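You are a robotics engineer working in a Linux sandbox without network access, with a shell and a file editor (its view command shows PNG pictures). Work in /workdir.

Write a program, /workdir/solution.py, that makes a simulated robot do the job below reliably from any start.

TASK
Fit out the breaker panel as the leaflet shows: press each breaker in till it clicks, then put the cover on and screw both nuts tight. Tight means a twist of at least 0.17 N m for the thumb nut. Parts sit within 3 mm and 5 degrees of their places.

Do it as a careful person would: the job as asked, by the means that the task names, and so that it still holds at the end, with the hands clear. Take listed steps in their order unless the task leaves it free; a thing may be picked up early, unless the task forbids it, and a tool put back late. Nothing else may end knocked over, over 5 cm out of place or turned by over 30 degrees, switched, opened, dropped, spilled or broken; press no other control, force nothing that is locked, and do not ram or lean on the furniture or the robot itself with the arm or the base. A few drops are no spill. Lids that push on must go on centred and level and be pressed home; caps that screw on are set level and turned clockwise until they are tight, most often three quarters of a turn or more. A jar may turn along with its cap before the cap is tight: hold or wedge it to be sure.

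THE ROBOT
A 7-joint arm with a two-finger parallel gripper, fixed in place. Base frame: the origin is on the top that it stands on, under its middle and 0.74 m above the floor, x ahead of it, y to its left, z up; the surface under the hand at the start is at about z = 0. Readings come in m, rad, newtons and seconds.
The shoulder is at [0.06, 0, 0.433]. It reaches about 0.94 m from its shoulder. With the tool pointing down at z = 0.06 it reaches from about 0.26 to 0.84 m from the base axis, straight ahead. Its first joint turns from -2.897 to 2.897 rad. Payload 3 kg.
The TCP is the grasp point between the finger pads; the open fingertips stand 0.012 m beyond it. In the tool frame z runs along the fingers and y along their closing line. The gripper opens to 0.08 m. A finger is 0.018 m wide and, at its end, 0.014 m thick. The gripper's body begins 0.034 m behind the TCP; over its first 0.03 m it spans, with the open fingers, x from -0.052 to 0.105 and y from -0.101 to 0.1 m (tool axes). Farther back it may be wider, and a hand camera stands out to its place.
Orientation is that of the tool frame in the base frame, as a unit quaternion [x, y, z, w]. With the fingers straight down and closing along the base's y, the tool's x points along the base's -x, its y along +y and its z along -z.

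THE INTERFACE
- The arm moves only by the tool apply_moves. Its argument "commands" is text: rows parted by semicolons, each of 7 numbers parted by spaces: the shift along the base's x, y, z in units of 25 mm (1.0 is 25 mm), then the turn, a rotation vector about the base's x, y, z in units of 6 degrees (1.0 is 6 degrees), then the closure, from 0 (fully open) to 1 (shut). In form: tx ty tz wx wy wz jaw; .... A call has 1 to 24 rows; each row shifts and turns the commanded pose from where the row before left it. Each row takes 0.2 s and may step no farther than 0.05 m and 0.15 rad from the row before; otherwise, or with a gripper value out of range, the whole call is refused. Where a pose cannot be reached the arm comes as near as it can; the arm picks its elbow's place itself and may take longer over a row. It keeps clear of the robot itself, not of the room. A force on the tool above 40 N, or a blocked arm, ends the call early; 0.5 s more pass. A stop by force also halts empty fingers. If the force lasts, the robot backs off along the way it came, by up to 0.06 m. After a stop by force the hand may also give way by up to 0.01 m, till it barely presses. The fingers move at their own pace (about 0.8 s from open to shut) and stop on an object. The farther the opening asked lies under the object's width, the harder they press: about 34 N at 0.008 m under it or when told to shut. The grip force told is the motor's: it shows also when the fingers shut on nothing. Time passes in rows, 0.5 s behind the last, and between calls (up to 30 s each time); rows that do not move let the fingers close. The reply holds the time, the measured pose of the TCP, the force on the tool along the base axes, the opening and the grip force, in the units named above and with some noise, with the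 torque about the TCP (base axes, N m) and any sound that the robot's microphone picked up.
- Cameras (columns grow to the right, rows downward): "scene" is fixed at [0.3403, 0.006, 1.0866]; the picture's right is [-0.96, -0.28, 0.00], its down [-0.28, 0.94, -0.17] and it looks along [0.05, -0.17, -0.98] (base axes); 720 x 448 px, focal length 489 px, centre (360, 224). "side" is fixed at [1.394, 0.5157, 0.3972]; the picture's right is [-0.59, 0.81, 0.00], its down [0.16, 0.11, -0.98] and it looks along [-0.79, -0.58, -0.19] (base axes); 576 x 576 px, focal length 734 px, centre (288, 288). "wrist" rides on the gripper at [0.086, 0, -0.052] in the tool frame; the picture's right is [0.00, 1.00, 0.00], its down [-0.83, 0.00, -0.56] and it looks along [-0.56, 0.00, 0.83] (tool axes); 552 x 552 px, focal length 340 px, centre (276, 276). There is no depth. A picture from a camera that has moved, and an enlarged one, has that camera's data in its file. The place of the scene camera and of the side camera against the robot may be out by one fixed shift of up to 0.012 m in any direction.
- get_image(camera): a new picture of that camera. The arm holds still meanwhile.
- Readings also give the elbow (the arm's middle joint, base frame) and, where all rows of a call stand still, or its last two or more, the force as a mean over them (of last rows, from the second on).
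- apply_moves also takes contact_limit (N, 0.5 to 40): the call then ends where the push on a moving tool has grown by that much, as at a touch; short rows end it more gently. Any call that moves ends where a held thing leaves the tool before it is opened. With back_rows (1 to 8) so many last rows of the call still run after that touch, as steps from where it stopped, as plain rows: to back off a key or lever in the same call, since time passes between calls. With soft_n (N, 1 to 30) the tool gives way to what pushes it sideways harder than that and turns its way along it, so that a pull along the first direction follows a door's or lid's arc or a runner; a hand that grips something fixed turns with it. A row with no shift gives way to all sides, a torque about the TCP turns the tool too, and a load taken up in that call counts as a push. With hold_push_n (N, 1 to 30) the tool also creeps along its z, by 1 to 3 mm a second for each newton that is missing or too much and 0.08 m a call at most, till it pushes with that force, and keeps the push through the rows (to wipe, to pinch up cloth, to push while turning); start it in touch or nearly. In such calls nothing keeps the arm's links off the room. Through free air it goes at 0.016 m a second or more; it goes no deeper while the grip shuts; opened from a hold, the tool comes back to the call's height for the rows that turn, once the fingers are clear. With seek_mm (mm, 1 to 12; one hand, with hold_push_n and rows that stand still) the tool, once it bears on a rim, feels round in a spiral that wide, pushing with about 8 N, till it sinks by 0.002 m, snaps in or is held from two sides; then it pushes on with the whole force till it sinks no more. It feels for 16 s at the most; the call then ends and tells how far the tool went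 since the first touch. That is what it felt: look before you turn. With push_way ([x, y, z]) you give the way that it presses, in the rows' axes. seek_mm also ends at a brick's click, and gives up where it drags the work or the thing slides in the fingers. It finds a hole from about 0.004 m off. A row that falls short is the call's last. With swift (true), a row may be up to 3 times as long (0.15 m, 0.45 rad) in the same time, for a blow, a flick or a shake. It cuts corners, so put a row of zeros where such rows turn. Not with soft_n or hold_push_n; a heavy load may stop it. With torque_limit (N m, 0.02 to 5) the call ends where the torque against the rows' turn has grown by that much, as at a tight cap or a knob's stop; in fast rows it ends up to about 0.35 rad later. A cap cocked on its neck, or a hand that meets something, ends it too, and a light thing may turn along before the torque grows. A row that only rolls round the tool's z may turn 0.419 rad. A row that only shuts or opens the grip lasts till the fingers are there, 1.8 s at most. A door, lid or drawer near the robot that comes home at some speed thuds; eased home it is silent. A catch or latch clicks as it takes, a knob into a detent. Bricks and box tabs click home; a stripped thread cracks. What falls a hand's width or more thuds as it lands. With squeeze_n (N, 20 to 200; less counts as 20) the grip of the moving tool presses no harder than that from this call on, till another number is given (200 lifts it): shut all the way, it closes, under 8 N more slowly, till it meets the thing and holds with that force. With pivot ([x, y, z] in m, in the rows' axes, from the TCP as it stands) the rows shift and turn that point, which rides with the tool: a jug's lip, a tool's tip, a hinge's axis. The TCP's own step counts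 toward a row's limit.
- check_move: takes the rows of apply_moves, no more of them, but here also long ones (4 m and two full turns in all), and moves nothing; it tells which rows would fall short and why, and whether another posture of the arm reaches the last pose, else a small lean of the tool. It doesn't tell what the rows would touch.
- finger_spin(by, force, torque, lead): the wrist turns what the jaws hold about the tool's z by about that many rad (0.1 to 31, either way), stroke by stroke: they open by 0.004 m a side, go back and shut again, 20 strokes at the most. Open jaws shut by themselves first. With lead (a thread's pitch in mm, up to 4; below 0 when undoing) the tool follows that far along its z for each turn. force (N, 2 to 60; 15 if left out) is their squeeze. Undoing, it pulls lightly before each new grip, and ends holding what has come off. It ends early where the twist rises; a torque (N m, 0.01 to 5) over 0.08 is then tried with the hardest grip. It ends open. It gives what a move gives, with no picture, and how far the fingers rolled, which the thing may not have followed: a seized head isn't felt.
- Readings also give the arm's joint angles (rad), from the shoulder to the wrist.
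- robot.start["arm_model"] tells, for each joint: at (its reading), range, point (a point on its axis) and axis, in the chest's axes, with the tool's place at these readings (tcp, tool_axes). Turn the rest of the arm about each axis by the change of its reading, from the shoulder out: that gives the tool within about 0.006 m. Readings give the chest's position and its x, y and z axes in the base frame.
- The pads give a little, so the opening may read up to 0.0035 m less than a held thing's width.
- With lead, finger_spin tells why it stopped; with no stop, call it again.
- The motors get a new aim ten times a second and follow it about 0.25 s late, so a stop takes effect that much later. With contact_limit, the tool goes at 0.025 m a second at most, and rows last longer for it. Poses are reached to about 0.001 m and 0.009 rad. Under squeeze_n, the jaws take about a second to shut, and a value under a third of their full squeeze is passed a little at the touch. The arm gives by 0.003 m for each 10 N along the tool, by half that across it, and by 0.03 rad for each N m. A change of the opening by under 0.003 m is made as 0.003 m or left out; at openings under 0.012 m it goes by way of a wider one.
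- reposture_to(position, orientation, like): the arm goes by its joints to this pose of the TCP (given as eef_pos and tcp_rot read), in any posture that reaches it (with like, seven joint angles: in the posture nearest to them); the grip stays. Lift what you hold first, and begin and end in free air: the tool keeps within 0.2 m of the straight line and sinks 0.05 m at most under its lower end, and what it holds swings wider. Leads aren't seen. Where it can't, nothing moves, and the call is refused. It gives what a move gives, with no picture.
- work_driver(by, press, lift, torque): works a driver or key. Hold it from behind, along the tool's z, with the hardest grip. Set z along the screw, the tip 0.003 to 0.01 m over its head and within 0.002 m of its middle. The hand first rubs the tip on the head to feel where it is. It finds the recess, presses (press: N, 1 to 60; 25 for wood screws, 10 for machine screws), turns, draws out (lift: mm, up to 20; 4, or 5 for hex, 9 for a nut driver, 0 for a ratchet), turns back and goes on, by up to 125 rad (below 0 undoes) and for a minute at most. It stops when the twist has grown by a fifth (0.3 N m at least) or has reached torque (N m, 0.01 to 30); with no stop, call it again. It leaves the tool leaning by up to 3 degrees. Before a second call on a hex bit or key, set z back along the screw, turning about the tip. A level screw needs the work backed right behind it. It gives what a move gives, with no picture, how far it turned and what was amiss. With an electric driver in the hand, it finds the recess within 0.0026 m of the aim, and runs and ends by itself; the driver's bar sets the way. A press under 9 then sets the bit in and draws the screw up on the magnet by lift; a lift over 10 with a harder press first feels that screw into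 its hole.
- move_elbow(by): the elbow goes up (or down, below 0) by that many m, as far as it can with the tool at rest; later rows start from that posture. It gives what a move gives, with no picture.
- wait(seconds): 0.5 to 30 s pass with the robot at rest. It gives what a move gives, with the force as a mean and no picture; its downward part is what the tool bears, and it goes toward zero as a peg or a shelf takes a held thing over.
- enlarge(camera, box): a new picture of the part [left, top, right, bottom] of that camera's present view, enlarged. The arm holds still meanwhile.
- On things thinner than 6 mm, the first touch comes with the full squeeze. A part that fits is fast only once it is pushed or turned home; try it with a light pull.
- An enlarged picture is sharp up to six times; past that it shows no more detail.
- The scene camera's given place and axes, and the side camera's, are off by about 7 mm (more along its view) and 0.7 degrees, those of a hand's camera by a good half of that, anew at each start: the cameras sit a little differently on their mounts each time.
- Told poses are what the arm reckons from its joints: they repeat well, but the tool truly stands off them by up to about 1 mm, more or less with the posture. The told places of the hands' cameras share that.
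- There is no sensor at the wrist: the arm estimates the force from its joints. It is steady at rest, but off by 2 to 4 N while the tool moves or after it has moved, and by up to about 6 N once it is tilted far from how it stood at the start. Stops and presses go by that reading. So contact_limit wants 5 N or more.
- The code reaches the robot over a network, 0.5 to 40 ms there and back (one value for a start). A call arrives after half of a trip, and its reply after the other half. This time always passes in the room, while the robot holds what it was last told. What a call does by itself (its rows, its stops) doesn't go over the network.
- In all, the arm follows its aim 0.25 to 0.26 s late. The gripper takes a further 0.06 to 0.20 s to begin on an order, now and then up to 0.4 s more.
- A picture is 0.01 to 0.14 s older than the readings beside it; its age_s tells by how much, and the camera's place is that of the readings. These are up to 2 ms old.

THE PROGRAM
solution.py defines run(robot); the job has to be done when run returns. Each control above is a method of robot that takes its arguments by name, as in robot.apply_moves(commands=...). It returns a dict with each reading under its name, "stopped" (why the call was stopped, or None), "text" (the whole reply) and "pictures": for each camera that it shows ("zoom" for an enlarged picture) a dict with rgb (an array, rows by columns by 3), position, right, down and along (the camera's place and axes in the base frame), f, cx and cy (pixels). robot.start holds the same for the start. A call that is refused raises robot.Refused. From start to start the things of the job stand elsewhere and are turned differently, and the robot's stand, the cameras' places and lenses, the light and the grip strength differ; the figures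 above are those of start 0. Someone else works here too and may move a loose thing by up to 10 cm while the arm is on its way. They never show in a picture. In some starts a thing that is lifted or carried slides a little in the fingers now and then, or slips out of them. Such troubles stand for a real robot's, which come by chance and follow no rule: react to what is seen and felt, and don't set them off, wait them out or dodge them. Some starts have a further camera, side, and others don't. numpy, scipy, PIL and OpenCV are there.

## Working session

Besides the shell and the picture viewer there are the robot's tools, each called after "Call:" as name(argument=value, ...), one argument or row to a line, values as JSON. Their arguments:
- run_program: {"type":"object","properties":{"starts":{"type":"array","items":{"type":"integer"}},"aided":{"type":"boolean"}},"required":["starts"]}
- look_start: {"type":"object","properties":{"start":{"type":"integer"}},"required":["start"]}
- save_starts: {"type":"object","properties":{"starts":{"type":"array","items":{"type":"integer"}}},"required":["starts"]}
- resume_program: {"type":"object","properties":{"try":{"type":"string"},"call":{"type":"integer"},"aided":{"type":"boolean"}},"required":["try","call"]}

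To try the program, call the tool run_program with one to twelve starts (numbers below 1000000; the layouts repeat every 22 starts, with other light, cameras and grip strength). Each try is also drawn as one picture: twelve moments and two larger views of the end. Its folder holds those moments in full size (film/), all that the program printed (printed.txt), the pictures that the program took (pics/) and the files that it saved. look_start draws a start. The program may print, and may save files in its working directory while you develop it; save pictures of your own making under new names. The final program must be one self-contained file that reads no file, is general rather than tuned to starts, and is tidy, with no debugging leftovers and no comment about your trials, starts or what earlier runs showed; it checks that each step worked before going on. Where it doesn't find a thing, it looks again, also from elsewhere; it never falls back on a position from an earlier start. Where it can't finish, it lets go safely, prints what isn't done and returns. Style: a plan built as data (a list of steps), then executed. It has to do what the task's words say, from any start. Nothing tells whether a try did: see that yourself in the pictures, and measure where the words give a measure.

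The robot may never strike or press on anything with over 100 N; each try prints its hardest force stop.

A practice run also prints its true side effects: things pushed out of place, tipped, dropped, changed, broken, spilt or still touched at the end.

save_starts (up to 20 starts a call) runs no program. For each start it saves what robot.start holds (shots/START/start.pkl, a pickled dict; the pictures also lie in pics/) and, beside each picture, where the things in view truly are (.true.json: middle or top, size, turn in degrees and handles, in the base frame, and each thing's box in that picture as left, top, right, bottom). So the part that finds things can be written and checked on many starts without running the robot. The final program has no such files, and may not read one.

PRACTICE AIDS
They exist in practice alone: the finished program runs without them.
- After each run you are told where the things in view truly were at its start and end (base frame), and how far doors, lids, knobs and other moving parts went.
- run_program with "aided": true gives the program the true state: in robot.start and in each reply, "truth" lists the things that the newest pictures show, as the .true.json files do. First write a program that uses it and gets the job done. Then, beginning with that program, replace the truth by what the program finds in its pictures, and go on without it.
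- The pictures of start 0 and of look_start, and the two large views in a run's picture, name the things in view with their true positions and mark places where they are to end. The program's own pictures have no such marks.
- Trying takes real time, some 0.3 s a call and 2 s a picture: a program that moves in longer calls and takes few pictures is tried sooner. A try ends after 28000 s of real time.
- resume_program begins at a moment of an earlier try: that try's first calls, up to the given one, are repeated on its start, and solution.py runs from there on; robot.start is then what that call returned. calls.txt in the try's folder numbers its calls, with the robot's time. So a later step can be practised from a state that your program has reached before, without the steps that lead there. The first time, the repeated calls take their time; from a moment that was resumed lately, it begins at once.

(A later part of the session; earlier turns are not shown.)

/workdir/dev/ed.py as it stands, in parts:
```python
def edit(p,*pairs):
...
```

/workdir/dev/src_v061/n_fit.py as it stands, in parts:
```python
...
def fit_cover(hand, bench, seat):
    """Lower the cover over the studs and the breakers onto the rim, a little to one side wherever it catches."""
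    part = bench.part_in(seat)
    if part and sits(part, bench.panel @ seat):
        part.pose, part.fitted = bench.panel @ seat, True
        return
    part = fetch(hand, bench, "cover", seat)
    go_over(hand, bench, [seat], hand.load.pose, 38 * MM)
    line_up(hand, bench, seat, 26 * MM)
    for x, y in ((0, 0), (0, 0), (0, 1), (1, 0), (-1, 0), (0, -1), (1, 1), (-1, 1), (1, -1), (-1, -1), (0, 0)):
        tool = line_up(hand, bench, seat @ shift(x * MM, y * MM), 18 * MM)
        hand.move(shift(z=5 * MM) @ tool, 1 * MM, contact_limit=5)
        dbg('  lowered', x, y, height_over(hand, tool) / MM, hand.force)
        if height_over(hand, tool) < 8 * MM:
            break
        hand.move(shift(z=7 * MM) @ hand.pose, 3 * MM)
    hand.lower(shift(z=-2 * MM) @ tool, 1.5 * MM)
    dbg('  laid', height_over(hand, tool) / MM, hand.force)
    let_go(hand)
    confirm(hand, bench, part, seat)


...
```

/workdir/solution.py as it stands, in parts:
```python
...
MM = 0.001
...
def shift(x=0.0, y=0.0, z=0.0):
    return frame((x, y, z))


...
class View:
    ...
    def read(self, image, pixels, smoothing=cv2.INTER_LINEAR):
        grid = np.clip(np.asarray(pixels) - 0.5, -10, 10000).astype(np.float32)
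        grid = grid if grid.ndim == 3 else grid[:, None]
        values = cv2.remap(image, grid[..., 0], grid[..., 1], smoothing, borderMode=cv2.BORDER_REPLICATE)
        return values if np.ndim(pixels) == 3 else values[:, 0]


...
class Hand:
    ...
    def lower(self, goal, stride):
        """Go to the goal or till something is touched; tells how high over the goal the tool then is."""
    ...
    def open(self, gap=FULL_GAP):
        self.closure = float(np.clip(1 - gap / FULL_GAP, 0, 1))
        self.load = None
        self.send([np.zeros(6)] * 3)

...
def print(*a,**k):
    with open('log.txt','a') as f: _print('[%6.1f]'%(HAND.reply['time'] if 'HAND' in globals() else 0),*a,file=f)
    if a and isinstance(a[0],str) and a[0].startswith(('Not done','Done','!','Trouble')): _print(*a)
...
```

Call:
run_program(
  starts=[62,43,5009,5010,5012,5015],
  aided=true,
)

```text
start 62: the program ran to its end; ended at 1816 s after 851 calls; force stops 1, the hardest at 40 N; side effects: none; picture: runs/061_start62/film.png
truly, at the start (base frame, m): panel cover middle [0.02, -0.321, 0.03], turned 95.0 degrees; red double breaker middle [0.551, -0.238, 0.025], turned -57.0 degrees; green breaker middle [0.518, -0.142, 0.012], turned -155.0 degrees; blue breaker middle [0.545, -0.421, 0.012], turned -127.0 degrees; green breaker middle [0.334, -0.005, 0.012], turned 29.0 degrees; yellow double breaker middle [0.436, -0.224, 0.025], turned 130.0 degrees; blue breaker middle [0.332, -0.172, 0.037], turned -73.0 degrees; thumb nut middle [0.407, -0.367, 0.007], turned 11.0 degrees; thumb nut middle [0.261, -0.122, 0.007], turned 174.0 degrees; cover rest middle [0.02, -0.321, 0.009], turned -175.0 degrees; panel leaflet middle [0.27, -0.564, 0.133], turned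 180.0 degrees; blue knob middle [-0.165, -0.365, 0.019], turned 0.0 degrees; blue cartridge middle [-0.165, -0.275, 0.027], turned -110.0 degrees; bonnet nut middle [-0.165, -0.19, 0.006], turned 0.0 degrees; red knob middle [-0.25, -0.365, 0.019], turned 0.0 degrees
truly, at the end (base frame, m): panel cover middle [0.25, -0.295, 0.079], turned -180.0 degrees; red double breaker middle [0.326, -0.295, 0.051], turned 180.0 degrees; green breaker middle [0.237, -0.295, 0.051], turned -180.0 degrees; blue breaker middle [0.161, -0.295, 0.051], turned -180.0 degrees; green breaker middle [0.288, -0.295, 0.051], turned 180.0 degrees; yellow double breaker middle [0.199, -0.295, 0.051], turned 180.0 degrees; blue breaker middle [0.263, -0.295, 0.051], turned 180.0 degrees; thumb nut middle [0.2, -0.356, 0.076], turned -100.0 degrees; thumb nut middle [0.33, -0.234, 0.076], turned -48.0 degrees; panel leaflet middle [0.27, -0.564, 0.133], turned 180.0 degrees; cover rest middle [0.02, -0.321, 0.009], turned -175.0 degrees; blue knob middle [-0.165, -0.365, 0.019], turned 0.0 degrees; blue cartridge middle [-0.165, -0.275, 0.027], turned -110.0 degrees
Trouble with the red breaker in slots 1 and 2: the red part has fallen.
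Trouble with the red breaker in slots 1 and 2: the red part has fallen.
Trouble with the green breaker in slot 3: the green part is not between the fingers.
Trouble with the green breaker in slot 3: the green part has fallen.
Trouble with the green breaker in slot 5: the green part has fallen.
Trouble with the green breaker in slot 5: the green part has fallen.
Trouble with the yellow breaker in slots 6 and 7: the yellow part has fallen.
Trouble with the back nut: the nut part has fallen.
Done: the panel is fitted out.

start 43: the program ran to its end; ended at 1290 s after 628 calls; force stops 0; side effects: none; picture: runs/061_start43/film.png
truly, at the start (base frame, m): panel cover middle [0.328, -0.025, 0.03], turned 123.0 degrees; red double breaker middle [0.537, 0.404, 0.025], turned 49.0 degrees; green breaker middle [0.352, 0.316, 0.012], turned 81.0 degrees; blue breaker middle [0.654, 0.342, 0.012], turned 109.0 degrees; green breaker middle [0.773, 0.21, 0.012], turned 114.0 degrees; yellow double breaker middle [0.395, 0.203, 0.025], turned -119.0 degrees; blue breaker middle [0.827, 0.351, 0.037], turned 128.0 degrees; thumb nut middle [0.672, 0.191, 0.007], turned 66.0 degrees; thumb nut middle [0.449, 0.289, 0.007], turned -21.0 degrees; panel leaflet middle [0.626, -0.102, 0.133], turned -131.0 degrees; cover rest middle [0.328, -0.025, 0.009], turned -147.0 degrees
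truly, at the end (base frame, m): panel cover middle [0.527, 0.11, 0.079], turned -135.0 degrees; red double breaker middle [0.581, 0.163, 0.051], turned -135.0 degrees; green breaker middle [0.554, 0.137, 0.051], turned -135.0 degrees; blue breaker middle [0.464, 0.047, 0.051], turned -135.0 degrees; green breaker middle [0.518, 0.101, 0.051], turned -135.0 degrees; yellow double breaker middle [0.491, 0.074, 0.051], turned -135.0 degrees; blue breaker middle [0.536, 0.119, 0.051], turned -135.0 degrees; thumb nut middle [0.535, 0.031, 0.076], turned 1.0 degrees; thumb nut middle [0.54, 0.209, 0.076], turned -46.0 degrees; panel leaflet middle [0.626, -0.102, 0.133], turned -131.0 degrees; cover rest middle [0.328, -0.025, 0.009], turned -147.0 degrees; blue knob middle [0.283, -0.233, 0.019], turned 45.0 degrees; blue cartridge middle [0.219, -0.17, 0.027], turned -65.0 degrees; bonnet nut middle [0.159, -0.11, 0.006], turned 45.0 degrees
Done: the panel is fitted out.

start 5009: the program ran to its end; ended at 1347 s after 645 calls; force stops 0; side effects: none; picture: runs/061_start5009/film.png
truly, at the start (base frame, m): panel cover middle [0.1, -0.266, 0.03], turned 95.0 degrees; red double breaker middle [0.683, -0.302, 0.025], turned -66.0 degrees; green breaker middle [0.557, -0.254, 0.012], turned -128.0 degrees; blue breaker middle [0.361, -0.417, 0.012], turned 41.0 degrees; green breaker middle [0.574, -0.393, 0.012], turned -21.0 degrees; yellow double breaker middle [0.577, -0.114, 0.025], turned -34.0 degrees; blue breaker middle [0.46, -0.098, 0.012], turned 123.0 degrees; thumb nut middle [0.247, -0.087, 0.007], turned 157.0 degrees; thumb nut middle [0.352, -0.166, 0.007], turned 150.0 degrees
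truly, at the end (base frame, m): panel cover middle [0.35, -0.296, 0.079], turned -180.0 degrees; red double breaker middle [0.426, -0.295, 0.051], turned 180.0 degrees; green breaker middle [0.388, -0.295, 0.051], turned 180.0 degrees; blue breaker middle [0.261, -0.295, 0.051], turned 180.0 degrees; green breaker middle [0.337, -0.295, 0.051], turned 180.0 degrees; yellow double breaker middle [0.299, -0.295, 0.051], turned 180.0 degrees; blue breaker middle [0.363, -0.295, 0.051], turned -180.0 degrees; thumb nut middle [0.43, -0.234, 0.076], turned -6.0 degrees; thumb nut middle [0.3, -0.356, 0.076], turned 132.0 degrees; panel leaflet middle [0.37, -0.564, 0.133], turned 180.0 degrees; cover rest middle [0.1, -0.266, 0.009], turned -175.0 degrees; blue knob middle [-0.065, -0.365, 0.019], turned 0.0 degrees; blue cartridge middle [-0.065, -0.275, 0.027], turned -110.0 degrees; bonnet nut middle [-0.065, -0.19, 0.006], turned 0.0 degrees
Done: the panel is fitted out.

start 5010: the program ran to its end; ended at 1640 s after 807 calls; force stops 0; side effects: none; picture: runs/061_start5010/film.png
truly, at the start (base frame, m): panel cover middle [0.271, -0.157, 0.03], turned 56.0 degrees; red double breaker middle [0.699, -0.014, 0.025], turned -158.0 degrees; green breaker middle [0.802, -0.353, 0.012], turned 177.0 degrees; blue breaker middle [0.792, -0.203, 0.012], turned 138.0 degrees; green breaker middle [0.559, 0.011, 0.012], turned 168.0 degrees; yellow double breaker middle [0.811, -0.083, 0.025], turned 76.0 degrees; blue breaker middle [0.554, -0.095, 0.012], turned 127.0 degrees; thumb nut middle [0.698, -0.23, 0.007], turned -43.0 degrees; thumb nut middle [0.583, -0.368, 0.007], turned 12.0 degrees; blue knob middle [0.085, -0.315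, 0.019], turned 0.0 degrees; blue cartridge middle [0.085, -0.225, 0.027], turned -110.0 degrees; cover rest middle [0.271, -0.157, 0.009], turned 146.0 degrees; red knob middle [0.0, -0.315, 0.019], turned 0.0 degrees; red cartridge middle [0.01, -0.225, 0.027], turned -160.0 degrees; panel leaflet middle [0.509, -0.509, 0.133], turned -178.0 degrees; bonnet nut middle [0.085, -0.14, 0.006], turned 0.0 degrees
truly, at the end (base frame, m): panel cover middle [0.501, -0.245, 0.079], turned -180.0 degrees; red double breaker middle [0.576, -0.245, 0.051], turned 180.0 degrees; green breaker middle [0.487, -0.245, 0.051], turned 180.0 degrees; blue breaker middle [0.411, -0.245, 0.051], turned 180.0 degrees; green breaker middle [0.538, -0.245, 0.051], turned 180.0 degrees; yellow double breaker middle [0.449, -0.245, 0.051], turned 180.0 degrees; blue breaker middle [0.513, -0.245, 0.051], turned 180.0 degrees; thumb nut middle [0.58, -0.184, 0.076], turned -32.0 degrees; thumb nut middle [0.45, -0.306, 0.076], turned -64.0 degrees; panel leaflet middle [0.509, -0.509, 0.133], turned -178.0 degrees; cover rest middle [0.271, -0.157, 0.009], turned 146.0 degrees; blue knob middle [0.085, -0.315, 0.019], turned 0.0 degrees; blue cartridge middle [0.085, -0.225, 0.027], turned -110.0 degrees; bonnet nut middle [0.085, -0.14, 0.006], turned 0.0 degrees
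Trouble with the red breaker in slots 1 and 2: the red part has fallen.
Trouble with the green breaker in slot 5: the green part has fallen.
Trouble with the back nut: the nut part has fallen.
Done: the panel is fitted out.

start 5012: the program ran to its end; ended at 1206 s after 559 calls; force stops 0; side effects: none; picture: runs/061_start5012/film.png
truly, at the start (base frame, m): panel cover middle [0.02, -0.321, 0.03], turned 95.0 degrees; red double breaker middle [0.551, -0.238, 0.025], turned -57.0 degrees; green breaker middle [0.518, -0.142, 0.012], turned -155.0 degrees; blue breaker middle [0.545, -0.421, 0.012], turned -127.0 degrees; green breaker middle [0.334, -0.005, 0.012], turned 29.0 degrees; yellow double breaker middle [0.436, -0.224, 0.025], turned 130.0 degrees; blue breaker middle [0.332, -0.172, 0.037], turned -73.0 degrees; thumb nut middle [0.407, -0.367, 0.007], turned 11.0 degrees; thumb nut middle [0.261, -0.122, 0.007], turned 174.0 degrees; panel leaflet middle [0.27, -0.564, 0.133], turned 180.0 degrees; cover rest middle [0.02, -0.321, 0.009], turned -175.0 degrees
truly, at the end (base frame, m): panel cover middle [0.25, -0.295, 0.079], turned -180.0 degrees; red double breaker middle [0.326, -0.295, 0.051], turned 180.0 degrees; green breaker middle [0.288, -0.295, 0.051], turned -180.0 degrees; blue breaker middle [0.161, -0.295, 0.051], turned 180.0 degrees; green breaker middle [0.237, -0.295, 0.051], turned 180.0 degrees; yellow double breaker middle [0.199, -0.295, 0.051], turned 180.0 degrees; blue breaker middle [0.263, -0.295, 0.051], turned 180.0 degrees; thumb nut middle [0.2, -0.356, 0.076], turned -97.0 degrees; thumb nut middle [0.33, -0.234, 0.076], turned -66.0 degrees; panel leaflet middle [0.27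, -0.564, 0.133], turned 180.0 degrees; cover rest middle [0.02, -0.321, 0.009], turned -175.0 degrees; blue knob middle [-0.165, -0.365, 0.019], turned 0.0 degrees; blue cartridge middle [-0.165, -0.275, 0.027], turned -110.0 degrees; bonnet nut middle [-0.165, -0.19, 0.006], turned 0.0 degrees
Done: the panel is fitted out.

start 5015: the program ran to its end; ended at 1237 s after 589 calls; force stops 0; side effects: none; picture: runs/061_start5015/film.png
truly, at the start (base frame, m): panel cover middle [0.328, -0.025, 0.03], turned 123.0 degrees; red double breaker middle [0.537, 0.404, 0.025], turned 49.0 degrees; green breaker middle [0.352, 0.316, 0.012], turned 81.0 degrees; blue breaker middle [0.654, 0.341, 0.012], turned 109.0 degrees; green breaker middle [0.773, 0.209, 0.012], turned 114.0 degrees; yellow double breaker middle [0.395, 0.203, 0.025], turned -119.0 degrees; blue breaker middle [0.827, 0.351, 0.037], turned 128.0 degrees; thumb nut middle [0.672, 0.191, 0.007], turned 66.0 degrees; thumb nut middle [0.449, 0.289, 0.007], turned -21.0 degrees; panel leaflet middle [0.626, -0.102, 0.133], turned -131.0 degrees; cover rest middle [0.328, -0.025, 0.009], turned -147.0 degrees
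truly, at the end (base frame, m): panel cover middle [0.527, 0.11, 0.079], turned -135.0 degrees; red double breaker middle [0.581, 0.163, 0.051], turned -135.0 degrees; green breaker middle [0.554, 0.136, 0.051], turned -135.0 degrees; blue breaker middle [0.536, 0.118, 0.051], turned -135.0 degrees; green breaker middle [0.518, 0.101, 0.051], turned -135.0 degrees; yellow double breaker middle [0.491, 0.074, 0.051], turned -135.0 degrees; blue breaker middle [0.464, 0.047, 0.051], turned -135.0 degrees; thumb nut middle [0.535, 0.031, 0.076], turned 5.0 degrees; thumb nut middle [0.54, 0.209, 0.076], turned -42.0 degrees; panel leaflet middle [0.626, -0.102, 0.133], turned -131.0 degrees; cover rest middle [0.328, -0.025, 0.009], turned -147.0 degrees; blue knob middle [0.283, -0.233, 0.019], turned 45.0 degrees; blue cartridge middle [0.219, -0.17, 0.027], turned -65.0 degrees; bonnet nut middle [0.159, -0.11, 0.006], turned 45.0 degrees
Done: the panel is fitted out.
```

```bash
cd /workdir && cp -r src dev/src_v061 && python3 dev/sumlog.py 061 170 | head -150
```

```text
== 061_start43 19 picks
[ 472.9]   slid? 0.755 0.814 [ 0.04 -0.    0.65  0.   -0.58 -0.27]
[ 725.9]   slid? 0.736 0.807 [ 0.41 -0.01 -0.82  0.04 -0.58 -0.11]
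[ 743.2]   in hand v 87 0.574 315 [ 0.33  0.07 -0.19 -0.04 -0.14 -0.08] gap 0.043 [ 0.6 -1.2 -0.1]
[1027.7] after nut v 102 0.997 48 [ 0.37 -0.52  1.48  0.    0.    0.  ] exact 0.997 [-0.1   0.    0.31  0.    0.   -0.  ]
== 061_start62 27 picks
[ 154.3]    [reposture_to t=157.2] stopped: the held thing left the tool; the commanded pose is now the measured one STOPPED [0.2, 1.3, 0.7]
[ 158.3] Trouble with the red breaker in slots 1 and 2: the red part has fallen.
[ 210.9]    [apply_moves t=212.6] stopped in row 6: the held thing left the tool; the commanded pose is now the measured one STOPPED [0.4, -0.6, 0.4]
[ 213.7] Trouble with the red breaker in slots 1 and 2: the red part has fallen.
[ 326.4] Trouble with the green breaker in slot 3: the green part is not between the fingers.
[ 382.9]   slid? 0.576 0.944 [ 0.27 -0.18 -1.69  0.51 -0.18  0.13]
[ 382.9]   in hand v 48 0.944 153 [ 0.27 -0.18 -1.69  0.51 -0.18  0.13] gap 0.043 [ 0.6 -0.1 -0.6]
[ 418.5]   slid? 0.696 0.802 [ 1.09 -0.06 -0.78  0.12 -0.92 -0.  ]
[ 418.5]    [reposture_to t=421.2] stopped: the held thing left the tool; the commanded pose is now the measured one STOPPED [0.4, 1.7, 2.0]
[ 422.4] Trouble with the green breaker in slot 3: the green part has fallen.
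[ 514.4]   slid? 0.838 0.912 [ 1.16 -0.14 -0.83 -0.32 -0.92 -0.24]
[ 602.9]    [apply_moves t=605.1] stopped in row 8: the held thing left the tool; the commanded pose is now the measured one STOPPED [-1.2, 1.2, 0.4]
[ 606.2] Trouble with the green breaker in slot 5: the green part has fallen.
[ 666.0]    [reposture_to t=667.9] stopped: the held thing left the tool; the commanded pose is now the measured one STOPPED [0.9, 1.9, 1.1]
[ 669.0] Trouble with the green breaker in slot 5: the green part has fallen.
[ 823.5]   in hand v 92 0.987 155 [-0.49  0.03  2.47 -0.16 -0.28 -0.12] gap 0.044 [ 1.1  2.7 -0.6]
[ 825.6] Trouble with the yellow breaker in slots 6 and 7: the yellow part has fallen.
[ 825.6]    [apply_moves t=826.0] stopped in row 1: the held thing left the tool; the commanded pose is now the measured one STOPPED [-0.7, 2.2, 2.4]
[1043.6]   slid? 0.368 0.801 [ 0.06  0.02  9.73  0.47  0.   -0.06]
[1043.6]   in hand v 112 0.801 286 [ 0.06  0.02  9.73  0.47  0.   -0.06] gap 0.043 [ 1.6  2.  -1.4]
[1095.4]    [apply_moves t=1097.1] stopped in row 6: the force on the tool passed its limit at 40 N (the readings are from after the stop); the commanded pose is now the 
[1349.7]   in hand v 129 0.996 62 [-2.02 -0.02  0.72  0.01  0.25 -0.  ] gap 0.024 [ 0.4  1.7 -0.4]
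[1349.7]    [reposture_to t=1351.1] stopped: the held thing left the tool; the commanded pose is now the measured one STOPPED [0.7, 1.7, 0.4]
[1352.2] Trouble with the back nut: the nut part has fallen.
[1395.3]   hover v 137 False
== 061_start5009 20 picks
[ 104.6]   hover v 21 False
[ 783.2]   in hand v 88 0.587 318 [ 0.29 -0.   -0.17 -0.11 -0.22 -0.14] gap 0.043 [ 1.  -1.2 -2.6]
== 061_start5010 26 picks
[ 176.9]    [apply_moves t=178.3] stopped in row 5: the held thing left the tool; the commanded pose is now the measured one STOPPED [1.0, 0.8, -0.6]
[ 179.4] Trouble with the red breaker in slots 1 and 2: the red part has fallen.
[ 245.3]   slid? 0.202 0.682 [-0.3  -0.03  6.23  0.04  0.59  0.25]
[ 245.3]   in hand v 39 0.682 339 [-0.3  -0.03  6.23  0.04  0.59  0.25] gap 0.044 [ 3.2  2.8 -0.7]
[ 425.2]   slid? 0.268 0.658 [-0.81 -0.11  6.   -0.02  0.81  0.46]
[ 425.2]   in hand v 58 0.658 294 [-0.81 -0.11  6.   -0.02  0.81  0.46] gap 0.043 [ 2.   1.  -1.5]
[ 478.2]   slid? 0.654 0.969 [-0.79  0.16 -0.88 -0.62 -0.67 -0.96]
[ 515.2]    [apply_moves t=517.1] stopped in row 8: the held thing left the tool; the commanded pose is now the measured one STOPPED [0.8, -0.8, -0.1]
[ 518.3] Trouble with the green breaker in slot 5: the green part has fallen.
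[ 571.7]   slid? 0.594 0.899 [ 0.6   0.16 -0.63 -0.24 -1.54 -0.4 ]
[ 794.5]   slid? 0.694 0.8 [ 0.52  0.18 -1.39  0.1  -0.62 -0.1 ]
[ 810.8]   in hand v 97 0.548 302 [ 0.02  0.14  0.29 -0.05  0.05 -0.13] gap 0.044 [ 2.5 -0.4 -0.5]
[ 900.6]   nut touch 7.377 [ 1.6 -0.1  1.4] [ 0.5   0.43 -7.39 -0.13  0.17  0.05]
[1172.7]    [reposture_to t=1173.7] heard: thud | stopped: the held thing left the tool; the commanded pose is now the measured one STOPPED [-0.7, 1.1, 1.8]
[1174.9] Trouble with the back nut: the nut part has fallen.
[1211.5]   hover v 126 False
[1234.1]   hover v 134 False
== 061_start5012 16 picks
[ 211.0]   slid? 0.705 0.868 [ 0.82 -0.   -1.69  0.07 -0.07  0.07]
[ 211.0]   in hand v 32 0.868 464 [ 0.82 -0.   -1.69  0.07 -0.07  0.07] gap 0.076 [-0.7 -0.8 -1.7]
[ 270.8]    [apply_moves t=272.5] heard: snap | stopped in row 6: the force on the tool changed by as much as was asked; the commanded pose now lies on the row's line, as
[ 296.7]   slid? 0.592 0.947 [ 0.12 -0.06 -0.97 -0.36 -0.87  0.09]
[ 347.9]   slid? 0.29 0.959 [-0.28 -0.07 -2.3  -0.08 -0.08  0.01]
[ 347.9]   in hand v 46 0.959 138 [-0.28 -0.07 -2.3  -0.08 -0.08  0.01] gap 0.044 [ 0.   0.4 -0.8]
[ 397.2]   slid? 0.671 0.743 [ 0.27  0.09 -0.09  0.24 -0.56  0.21]
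[ 479.5]   slid? 0.718 0.825 [ 0.73  0.07 -0.9   0.11 -0.84 -0.09]
[ 737.5]   nut touch 10.451 [-1.3  0.2 -0.1] [  0.15   0.01 -10.45  -0.28   0.09   0.22]
[ 747.5]   nut sought 6.351 [ 0.3 -0.7  0.8] [-0.59  0.5  -6.35 -0.04  0.01 -0.11]
== 061_start5015 17 picks
[ 167.0]   slid? 0.257 0.772 [ 0.12 -0.02  5.06  0.01 -0.11  0.19]
[ 167.0]   in hand v 28 0.772 354 [ 0.12 -0.02  5.06  0.01 -0.11  0.19] gap 0.043 [-0.6  0.6 -3.2]
[ 219.5]   in hand v 33 0.962 104 [-2.1   0.04  1.97 -0.1   2.59  0.02] gap 0.044 [-2.3  0.1 -3.4]
[ 408.6]   slid? 0.7 0.786 [-0.29  0.01  0.47 -0.09  2.01 -0.15]
[ 408.6]   in hand v 51 0.786 328 [-0.29  0.01  0.47 -0.09  2.01 -0.15] gap 0.065 [-0.1  0.1 -1.2]
[ 444.8]   slid? 0.827 0.92 [ 0.95  0.   -1.65  0.1  -4.37 -0.49]
[ 444.8]   in hand v 54 0.92 197 [ 0.95  0.   -1.65  0.1  -4.37 -0.49] gap 0.044 [-0.9  0.5 -2.1]
[ 631.9]   slid? 0.438 0.905 [ 5.48  0.07 15.71 -0.35 -0.01  0.14]
[ 631.9]   in hand v 75 0.905 216 [ 5.48  0.07 15.71 -0.35 -0.01  0.14] gap 0.025 [-1.2  0.5 -1.6]
[ 690.5]   in hand v 82 0.586 312 [ 0.29  0.09 -0.17 -0.02 -0.07 -0.15] gap 0.043 [-0.5 -0.2 -2.3]
[ 985.3]   in hand v 98 0.991 64 [ 0.18  0.09  1.64 -0.02  0.18  0.01] gap 0.023 [-1.3  1.3 -1. ]
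```

```bash
cd /workdir && awk -F'[][]' '($2+0>=295 && $2+0<=400) || ($2+0>=1030 && $2+0<=1125)' runs/061_start62/log.txt | cut -c1-260
```

```text
[ 295.7]   pressed True -0.062 [-4.8  2.8 21.1]
[ 302.1] after red v 41 0.853 292 [-0.51 -0.01  0.41  0.13  0.38 -0.27] exact 0.807 [-0.18 -0.09  0.42  0.06  0.   -0.18]
[ 302.1] grips for seat [np.float64(0.09), np.float64(0.93)] 2
[ 302.1] pick green w 0.076 lean 30.094 cost 3.041 play 0.014 roll 0.0 at [ 0.5169 -0.1411  0.0117] 
[ 314.5]   hover v 42 True 0.728 [-0.66 -0.31 -1.6  -0.13 -0.01 -0.02]
[ 322.6]   shut 0.0 32.5 [-0.5 -0.5  1.2] [-0.56 -1.03  0.73 -0.24  0.32 -0.23]
[ 326.4] Trouble with the green breaker in slot 3: the green part is not between the fingers.
[ 349.3]    groups 5 [(3, array([ 0.538, -0.227,  0.017]))]
[ 349.3]     tumbled 0.946 [0.81, 0.81, 0.81, 0.81, 0.81, 0.81, 0.81, 0.81]
[ 349.3]    made out green 0.81 True [ 0.5603 -0.2274  0.0114] 90.0
[ 349.3] grips for seat [np.float64(0.09), np.float64(0.93)] 2
[ 349.3] pick green w 0.044 lean 30.045 cost 1.419 play 0.014 roll 0.0 at [ 0.3333 -0.0044  0.0112] 
[ 373.6]   hover v 47 True 0.894 [0. 0. 0. 0. 0. 0.]
[ 380.7]   shut 0.043 42.1 [ 1.5 -0.5  4.1] [-0.61  0.27  0.86 -0.24  0.07  0.09]
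[ 382.9]   slid? 0.576 0.944 [ 0.27 -0.18 -1.69  0.51 -0.18  0.13]
[ 382.9]   in hand v 48 0.944 153 [ 0.27 -0.18 -1.69  0.51 -0.18  0.13] gap 0.043 [ 0.6 -0.1 -0.6]
[ 392.3]   in hand v 49 0.927 152 [-0.18  0.1   0.28 -0.09 -0.13  0.07] gap 0.043 [ 0.1  0.8 -0.7]
[ 396.4]    [apply_moves t=398.1] stopped in row 6: the force on the tool changed by as much as was asked; the commanded pose now lies on the row's line, as far along as the tool got STOPPED [0.0, -0.5, 0.5]
[ 399.2]   put [ 0.0924 -0.3534  1.1587] [-0.1 -0.5  0.5]
[1043.6]   slid? 0.368 0.801 [ 0.06  0.02  9.73  0.47  0.   -0.06]
[1043.6]   in hand v 112 0.801 286 [ 0.06  0.02  9.73  0.47  0.   -0.06] gap 0.043 [ 1.6  2.  -1.4]
[1043.6]   panel 0.822 438 [ 0.02 -0.03 -0.23  0.   -0.02  0.06]
[1049.1]   in hand v 113 0.704 288 [ 0.08  0.01 -0.11 -0.04 -0.03 -0.1 ] gap 0.043 [-0.4  1.8 -0.4]
[1049.1]   panel 0.812 484 [-0.    0.06 -0.33 -0.01 -0.01  0.  ]
[1051.1]    [apply_moves t=1052.8] stopped in row 6: the force on the tool changed by as much as was asked; the commanded pose now lies on the row's line, as far along as the tool got STOPPED [-0.5, 1.2, 1.3]
[1054.0]   touch 0.801 [-0.1  1.4  1. ]
[1059.5]    [apply_moves t=1060.4] heard: snap  [-3.2, 1.9, 29.9]
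[1060.4]   pressed True -0.595 [-3.2  1.9 29.9]
[1066.9] after blue v 114 0.848 203 [ 0.37 -0.07  0.13 -0.01 -0.12  0.07] exact 0.868 [ 0.12  0.   -0.03  0.04  0.04  0.02]
[1066.9] grips for seat [np.float64(0.47), np.float64(0.48), np.float64(0.52), np.float64(0.52), np.float64(0.53), np.float64(0.53)] 84
[1066.9] pick cover w 0.04 lean 0.136 cost 2.06 play 0.014 roll 0.0 at [ 0.0195 -0.3206  0.0288] 
[1072.8]   hover v 115 True 0.9 [-0.19 -0.56  0.42 -0.07 -0.06 -0.02]
[1080.3]   shut 0.04 42.0 [ 1.   0.8 -0.5] [-0.57  0.31  0.29  0.05 -0.24 -0.3 ]
[1082.5]   in hand v 116 0.922 354 [-0.23 -0.08 -0.55 -0.01  0.28 -0.06] gap 0.04 [ 0.9  1.5 -2.8]
[1089.5]   in hand v 117 0.884 354 [ 0.04  0.02  0.11 -0.07 -0.15  0.01] gap 0.04 [-0.7  2.  -2.5]
[1089.5]   panel 0.899 23 [-0.18  0.54 -0.08 -0.   -0.   -0.01]
[1090.9]   in hand v 118 0.972 320 [ 0.01  0.    0.02 -0.01 -0.05 -0.  ] gap 0.04 [ 0.7  2.4 -1.8]
[1090.9]   panel 0.0 0 [0. 0. 0. 0. 0. 0.]
[1095.4]   lowered 0 0 4.374 [ 1.8  2.7 -1.4]
[1095.4]    [apply_moves t=1097.1] stopped in row 6: the force on the tool passed its limit at 40 N (the readings are from after the stop); the commanded pose is now the measured one STOPPED [1.1, 2.3, 1.0]
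[1098.2]   laid 0.079 [ 0.9  2.1 -2.6]
[1104.3] after cover v 119 0.963 531 [ 0.3  -0.35  0.04  0.   -0.18  0.28] exact 0.972 [ 0.26 -0.34  0.06  0.02 -0.19  0.28]
[1104.3] grips for seat [0.0, 0.2, 0.45, 1.15, 0.0, 0.2] 144
[1104.3] pick nut w 0.024 lean 0.023 cost 0.402 play 0.014 roll 0.0 at [ 0.261  -0.1231  0.0067] 
[1117.4]     collar 20.972 3.393
[1117.4]   hover v 120 True 0.911 [-0.13  1.27  0.05 -0.01 -0.   -0.  ]
[1123.8]   shut 0.024 41.5 [-1.   1.5  1.8] [ 0.    0.44  0.19  0.06 -0.17 -0.05]
```

```bash
cd /workdir && ls runs/061_start62 | grep -v '^v[0-9]' ; grep -B2 -A1 "limit at 40" runs/0[3-6]*/log.txt | cut -c1-230 | head -70; grep -n "1095\|1097" runs/061_start62/calls.txt | cut -c1-300
```

```text
calls.txt
film
film.png
log.txt
pics
printed.txt
solution.py
runs/036_start3/log.txt-[ 341.8]    made out green 0.757 False [ 0.3021 -0.3315  0.0364] 69.218
runs/036_start3/log.txt-[ 341.8] drag green [ 0.3021 -0.3315  0.0364] [-0.012 -0.     0.   ] lean 0.0
runs/036_start3/log.txt:[ 359.3]    [apply_moves t=363.0] stopped in row 16: the force on the tool passed its limit at 40 N (the readings are from after the stop); the commanded pose is now the measured one STOPPED [1.8, -1.4, 1.0
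runs/036_start3/log.txt-[ 363.0]    [apply_moves t=363.9] stopped in row 2: the force on the tool changed by as much as was asked; the commanded pose now lies on the row's line, as far along as the tool got STOPPED [0.3, -1.5, 1.2
--
runs/036_start5/log.txt-[ 481.0]    [apply_moves t=482.0] stopped in row 2: the force on the tool changed by as much as was asked; the commanded pose now lies on the row's line, as far along as the tool got STOPPED [-1.6, -0.9, 0.
runs/036_start5/log.txt-[ 482.0]   touched [ 0.022  -0.1419  3.3638] [-1.6 -0.9  0.1]
runs/036_start5/log.txt:[ 482.0]    [apply_moves t=484.7] stopped in row 11: the force on the tool passed its limit at 40 N (the readings are from after the stop); the commanded pose is now the measured one STOPPED [-0.9, 0.1, 1.2
runs/036_start5/log.txt-[ 484.7]   dragged [30.022   0.2581  0.6638] [-0.9  0.1  1.2]
--
runs/037_start7/log.txt-[ 184.8]   stands v 35 True 0.663 [-0.09 -1.31 -0.96 -0.02  0.01 -0.41]
runs/037_start7/log.txt-[ 184.8] drag nut [ 0.6037 -0.1328  0.0105] [ 0.0443 -0.0184  0.    ] lean 0.0
runs/037_start7/log.txt:[ 193.0]    [apply_moves t=197.3] stopped in row 20: the force on the tool passed its limit at 40 N (the readings are from after the stop); the commanded pose is now the measured one STOPPED [-0.6, -1.7, -2
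runs/037_start7/log.txt-[ 197.3]   touched [ 0.0914  0.0969 -3.2671] [-0.6 -1.7 -2.1]
--
runs/041_start33/log.txt-[ 350.9] pick green w 0.065 lean 0.084 cost 0.852 play 0.014 roll 0.0 at [0.3771 0.5079 0.0136] 
runs/041_start33/log.txt-[ 361.9]   hover v 56 True 0.856 [-0.91 -0.11 -1.91  0.08 -0.05  0.05]
runs/041_start33/log.txt:[ 363.7]    [apply_moves t=366.8] stopped in row 13: the force on the tool passed its limit at 40 N (the readings are from after the stop); the commanded pose is now the measured one STOPPED [2.0, 0.1, 1.5
runs/041_start33/log.txt-[ 368.4] Trouble with the green breaker in slot 5: the green part was not reached, as the hand met something.
--
runs/044_start44/log.txt-[ 236.6]   hover v 39 True 0.722 [-0.18 -0.53 -0.11 -0.07  0.01  0.02]
runs/044_start44/log.txt-[ 243.1]   shut 0.043 49.0 [ 0.4 -0.7  2.9] [-0.62 -0.02 -0.83 -0.04  0.05 -0.06]
runs/044_start44/log.txt:[ 243.1]    [apply_moves t=244.4] stopped in row 4: the force on the tool passed its limit at 40 N (the readings are from after the stop); the commanded pose is now the measured one STOPPED [-0.6, 0.2, 1.1
runs/044_start44/log.txt-[ 246.8] Trouble with the blue breaker in slot 4: the blue part does not come up.
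--
runs/059_start62/log.txt-[ 918.8]   in hand v 127 0.736 288 [ 0.08 -0.03 -0.13 -0.09  0.06 -0.08] gap 0.043 [-0.1  0.3  0. ]
runs/059_start62/log.txt-[ 918.8]   panel 0.522 489 [-0.47  1.15 -0.7   0.   -0.02  0.12]
runs/059_start62/log.txt:[ 920.8]    [apply_moves t=922.2] stopped in row 5: the force on the tool passed its limit at 40 N (the readings are from after the stop); the commanded pose is now the measured one STOPPED [1.2, 1.3, 0.6]
runs/059_start62/log.txt-[ 923.4]   touch 4.905 [1.  1.3 0.3]
--
runs/061_start62/log.txt-[1090.9]   panel 0.0 0 [0. 0. 0. 0. 0. 0.]
runs/061_start62/log.txt-[1095.4]   lowered 0 0 4.374 [ 1.8  2.7 -1.4]
runs/061_start62/log.txt:[1095.4]    [apply_moves t=1097.1] stopped in row 6: the force on the tool passed its limit at 40 N (the readings are from after the stop); the commanded pose is now the measured one STOPPED [1.1, 2.3, 1.0
runs/061_start62/log.txt-[1098.2]   laid 0.079 [ 0.9  2.1 -2.6]
613:613 1095.4 s apply_moves
614:614 1097.1 s apply_moves
```

```bash
cd /workdir && python3 - <<'EOF'
exec(open('/workdir/dev/ed.py').read())
edit('n_fit.py',('hand.lower(shift(z=-2 * MM) @ tool, 1.5 * MM)','hand.lower(shift(z=-2 * MM) @ tool, 1 * MM)'))
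EOF
python3 dev/build.py && python3 dev/lint.py 125; grep -c dbg solution.py; grep -n "open(\|pickle\|truth" solution.py | grep -v "hand.open\|def open"; rm -rf dev/src_v061; cp -r src dev/src_v062; cp solution.py dev/solution_v062.py; python3 -c "print([(s,s%22) for s in range(110,122)])"
```

```text
unused def run
2413 lines
0
[(110, 0), (111, 1), (112, 2), (113, 3), (114, 4), (115, 5), (116, 6), (117, 7), (118, 8), (119, 9), (120, 10), (121, 11)]
```

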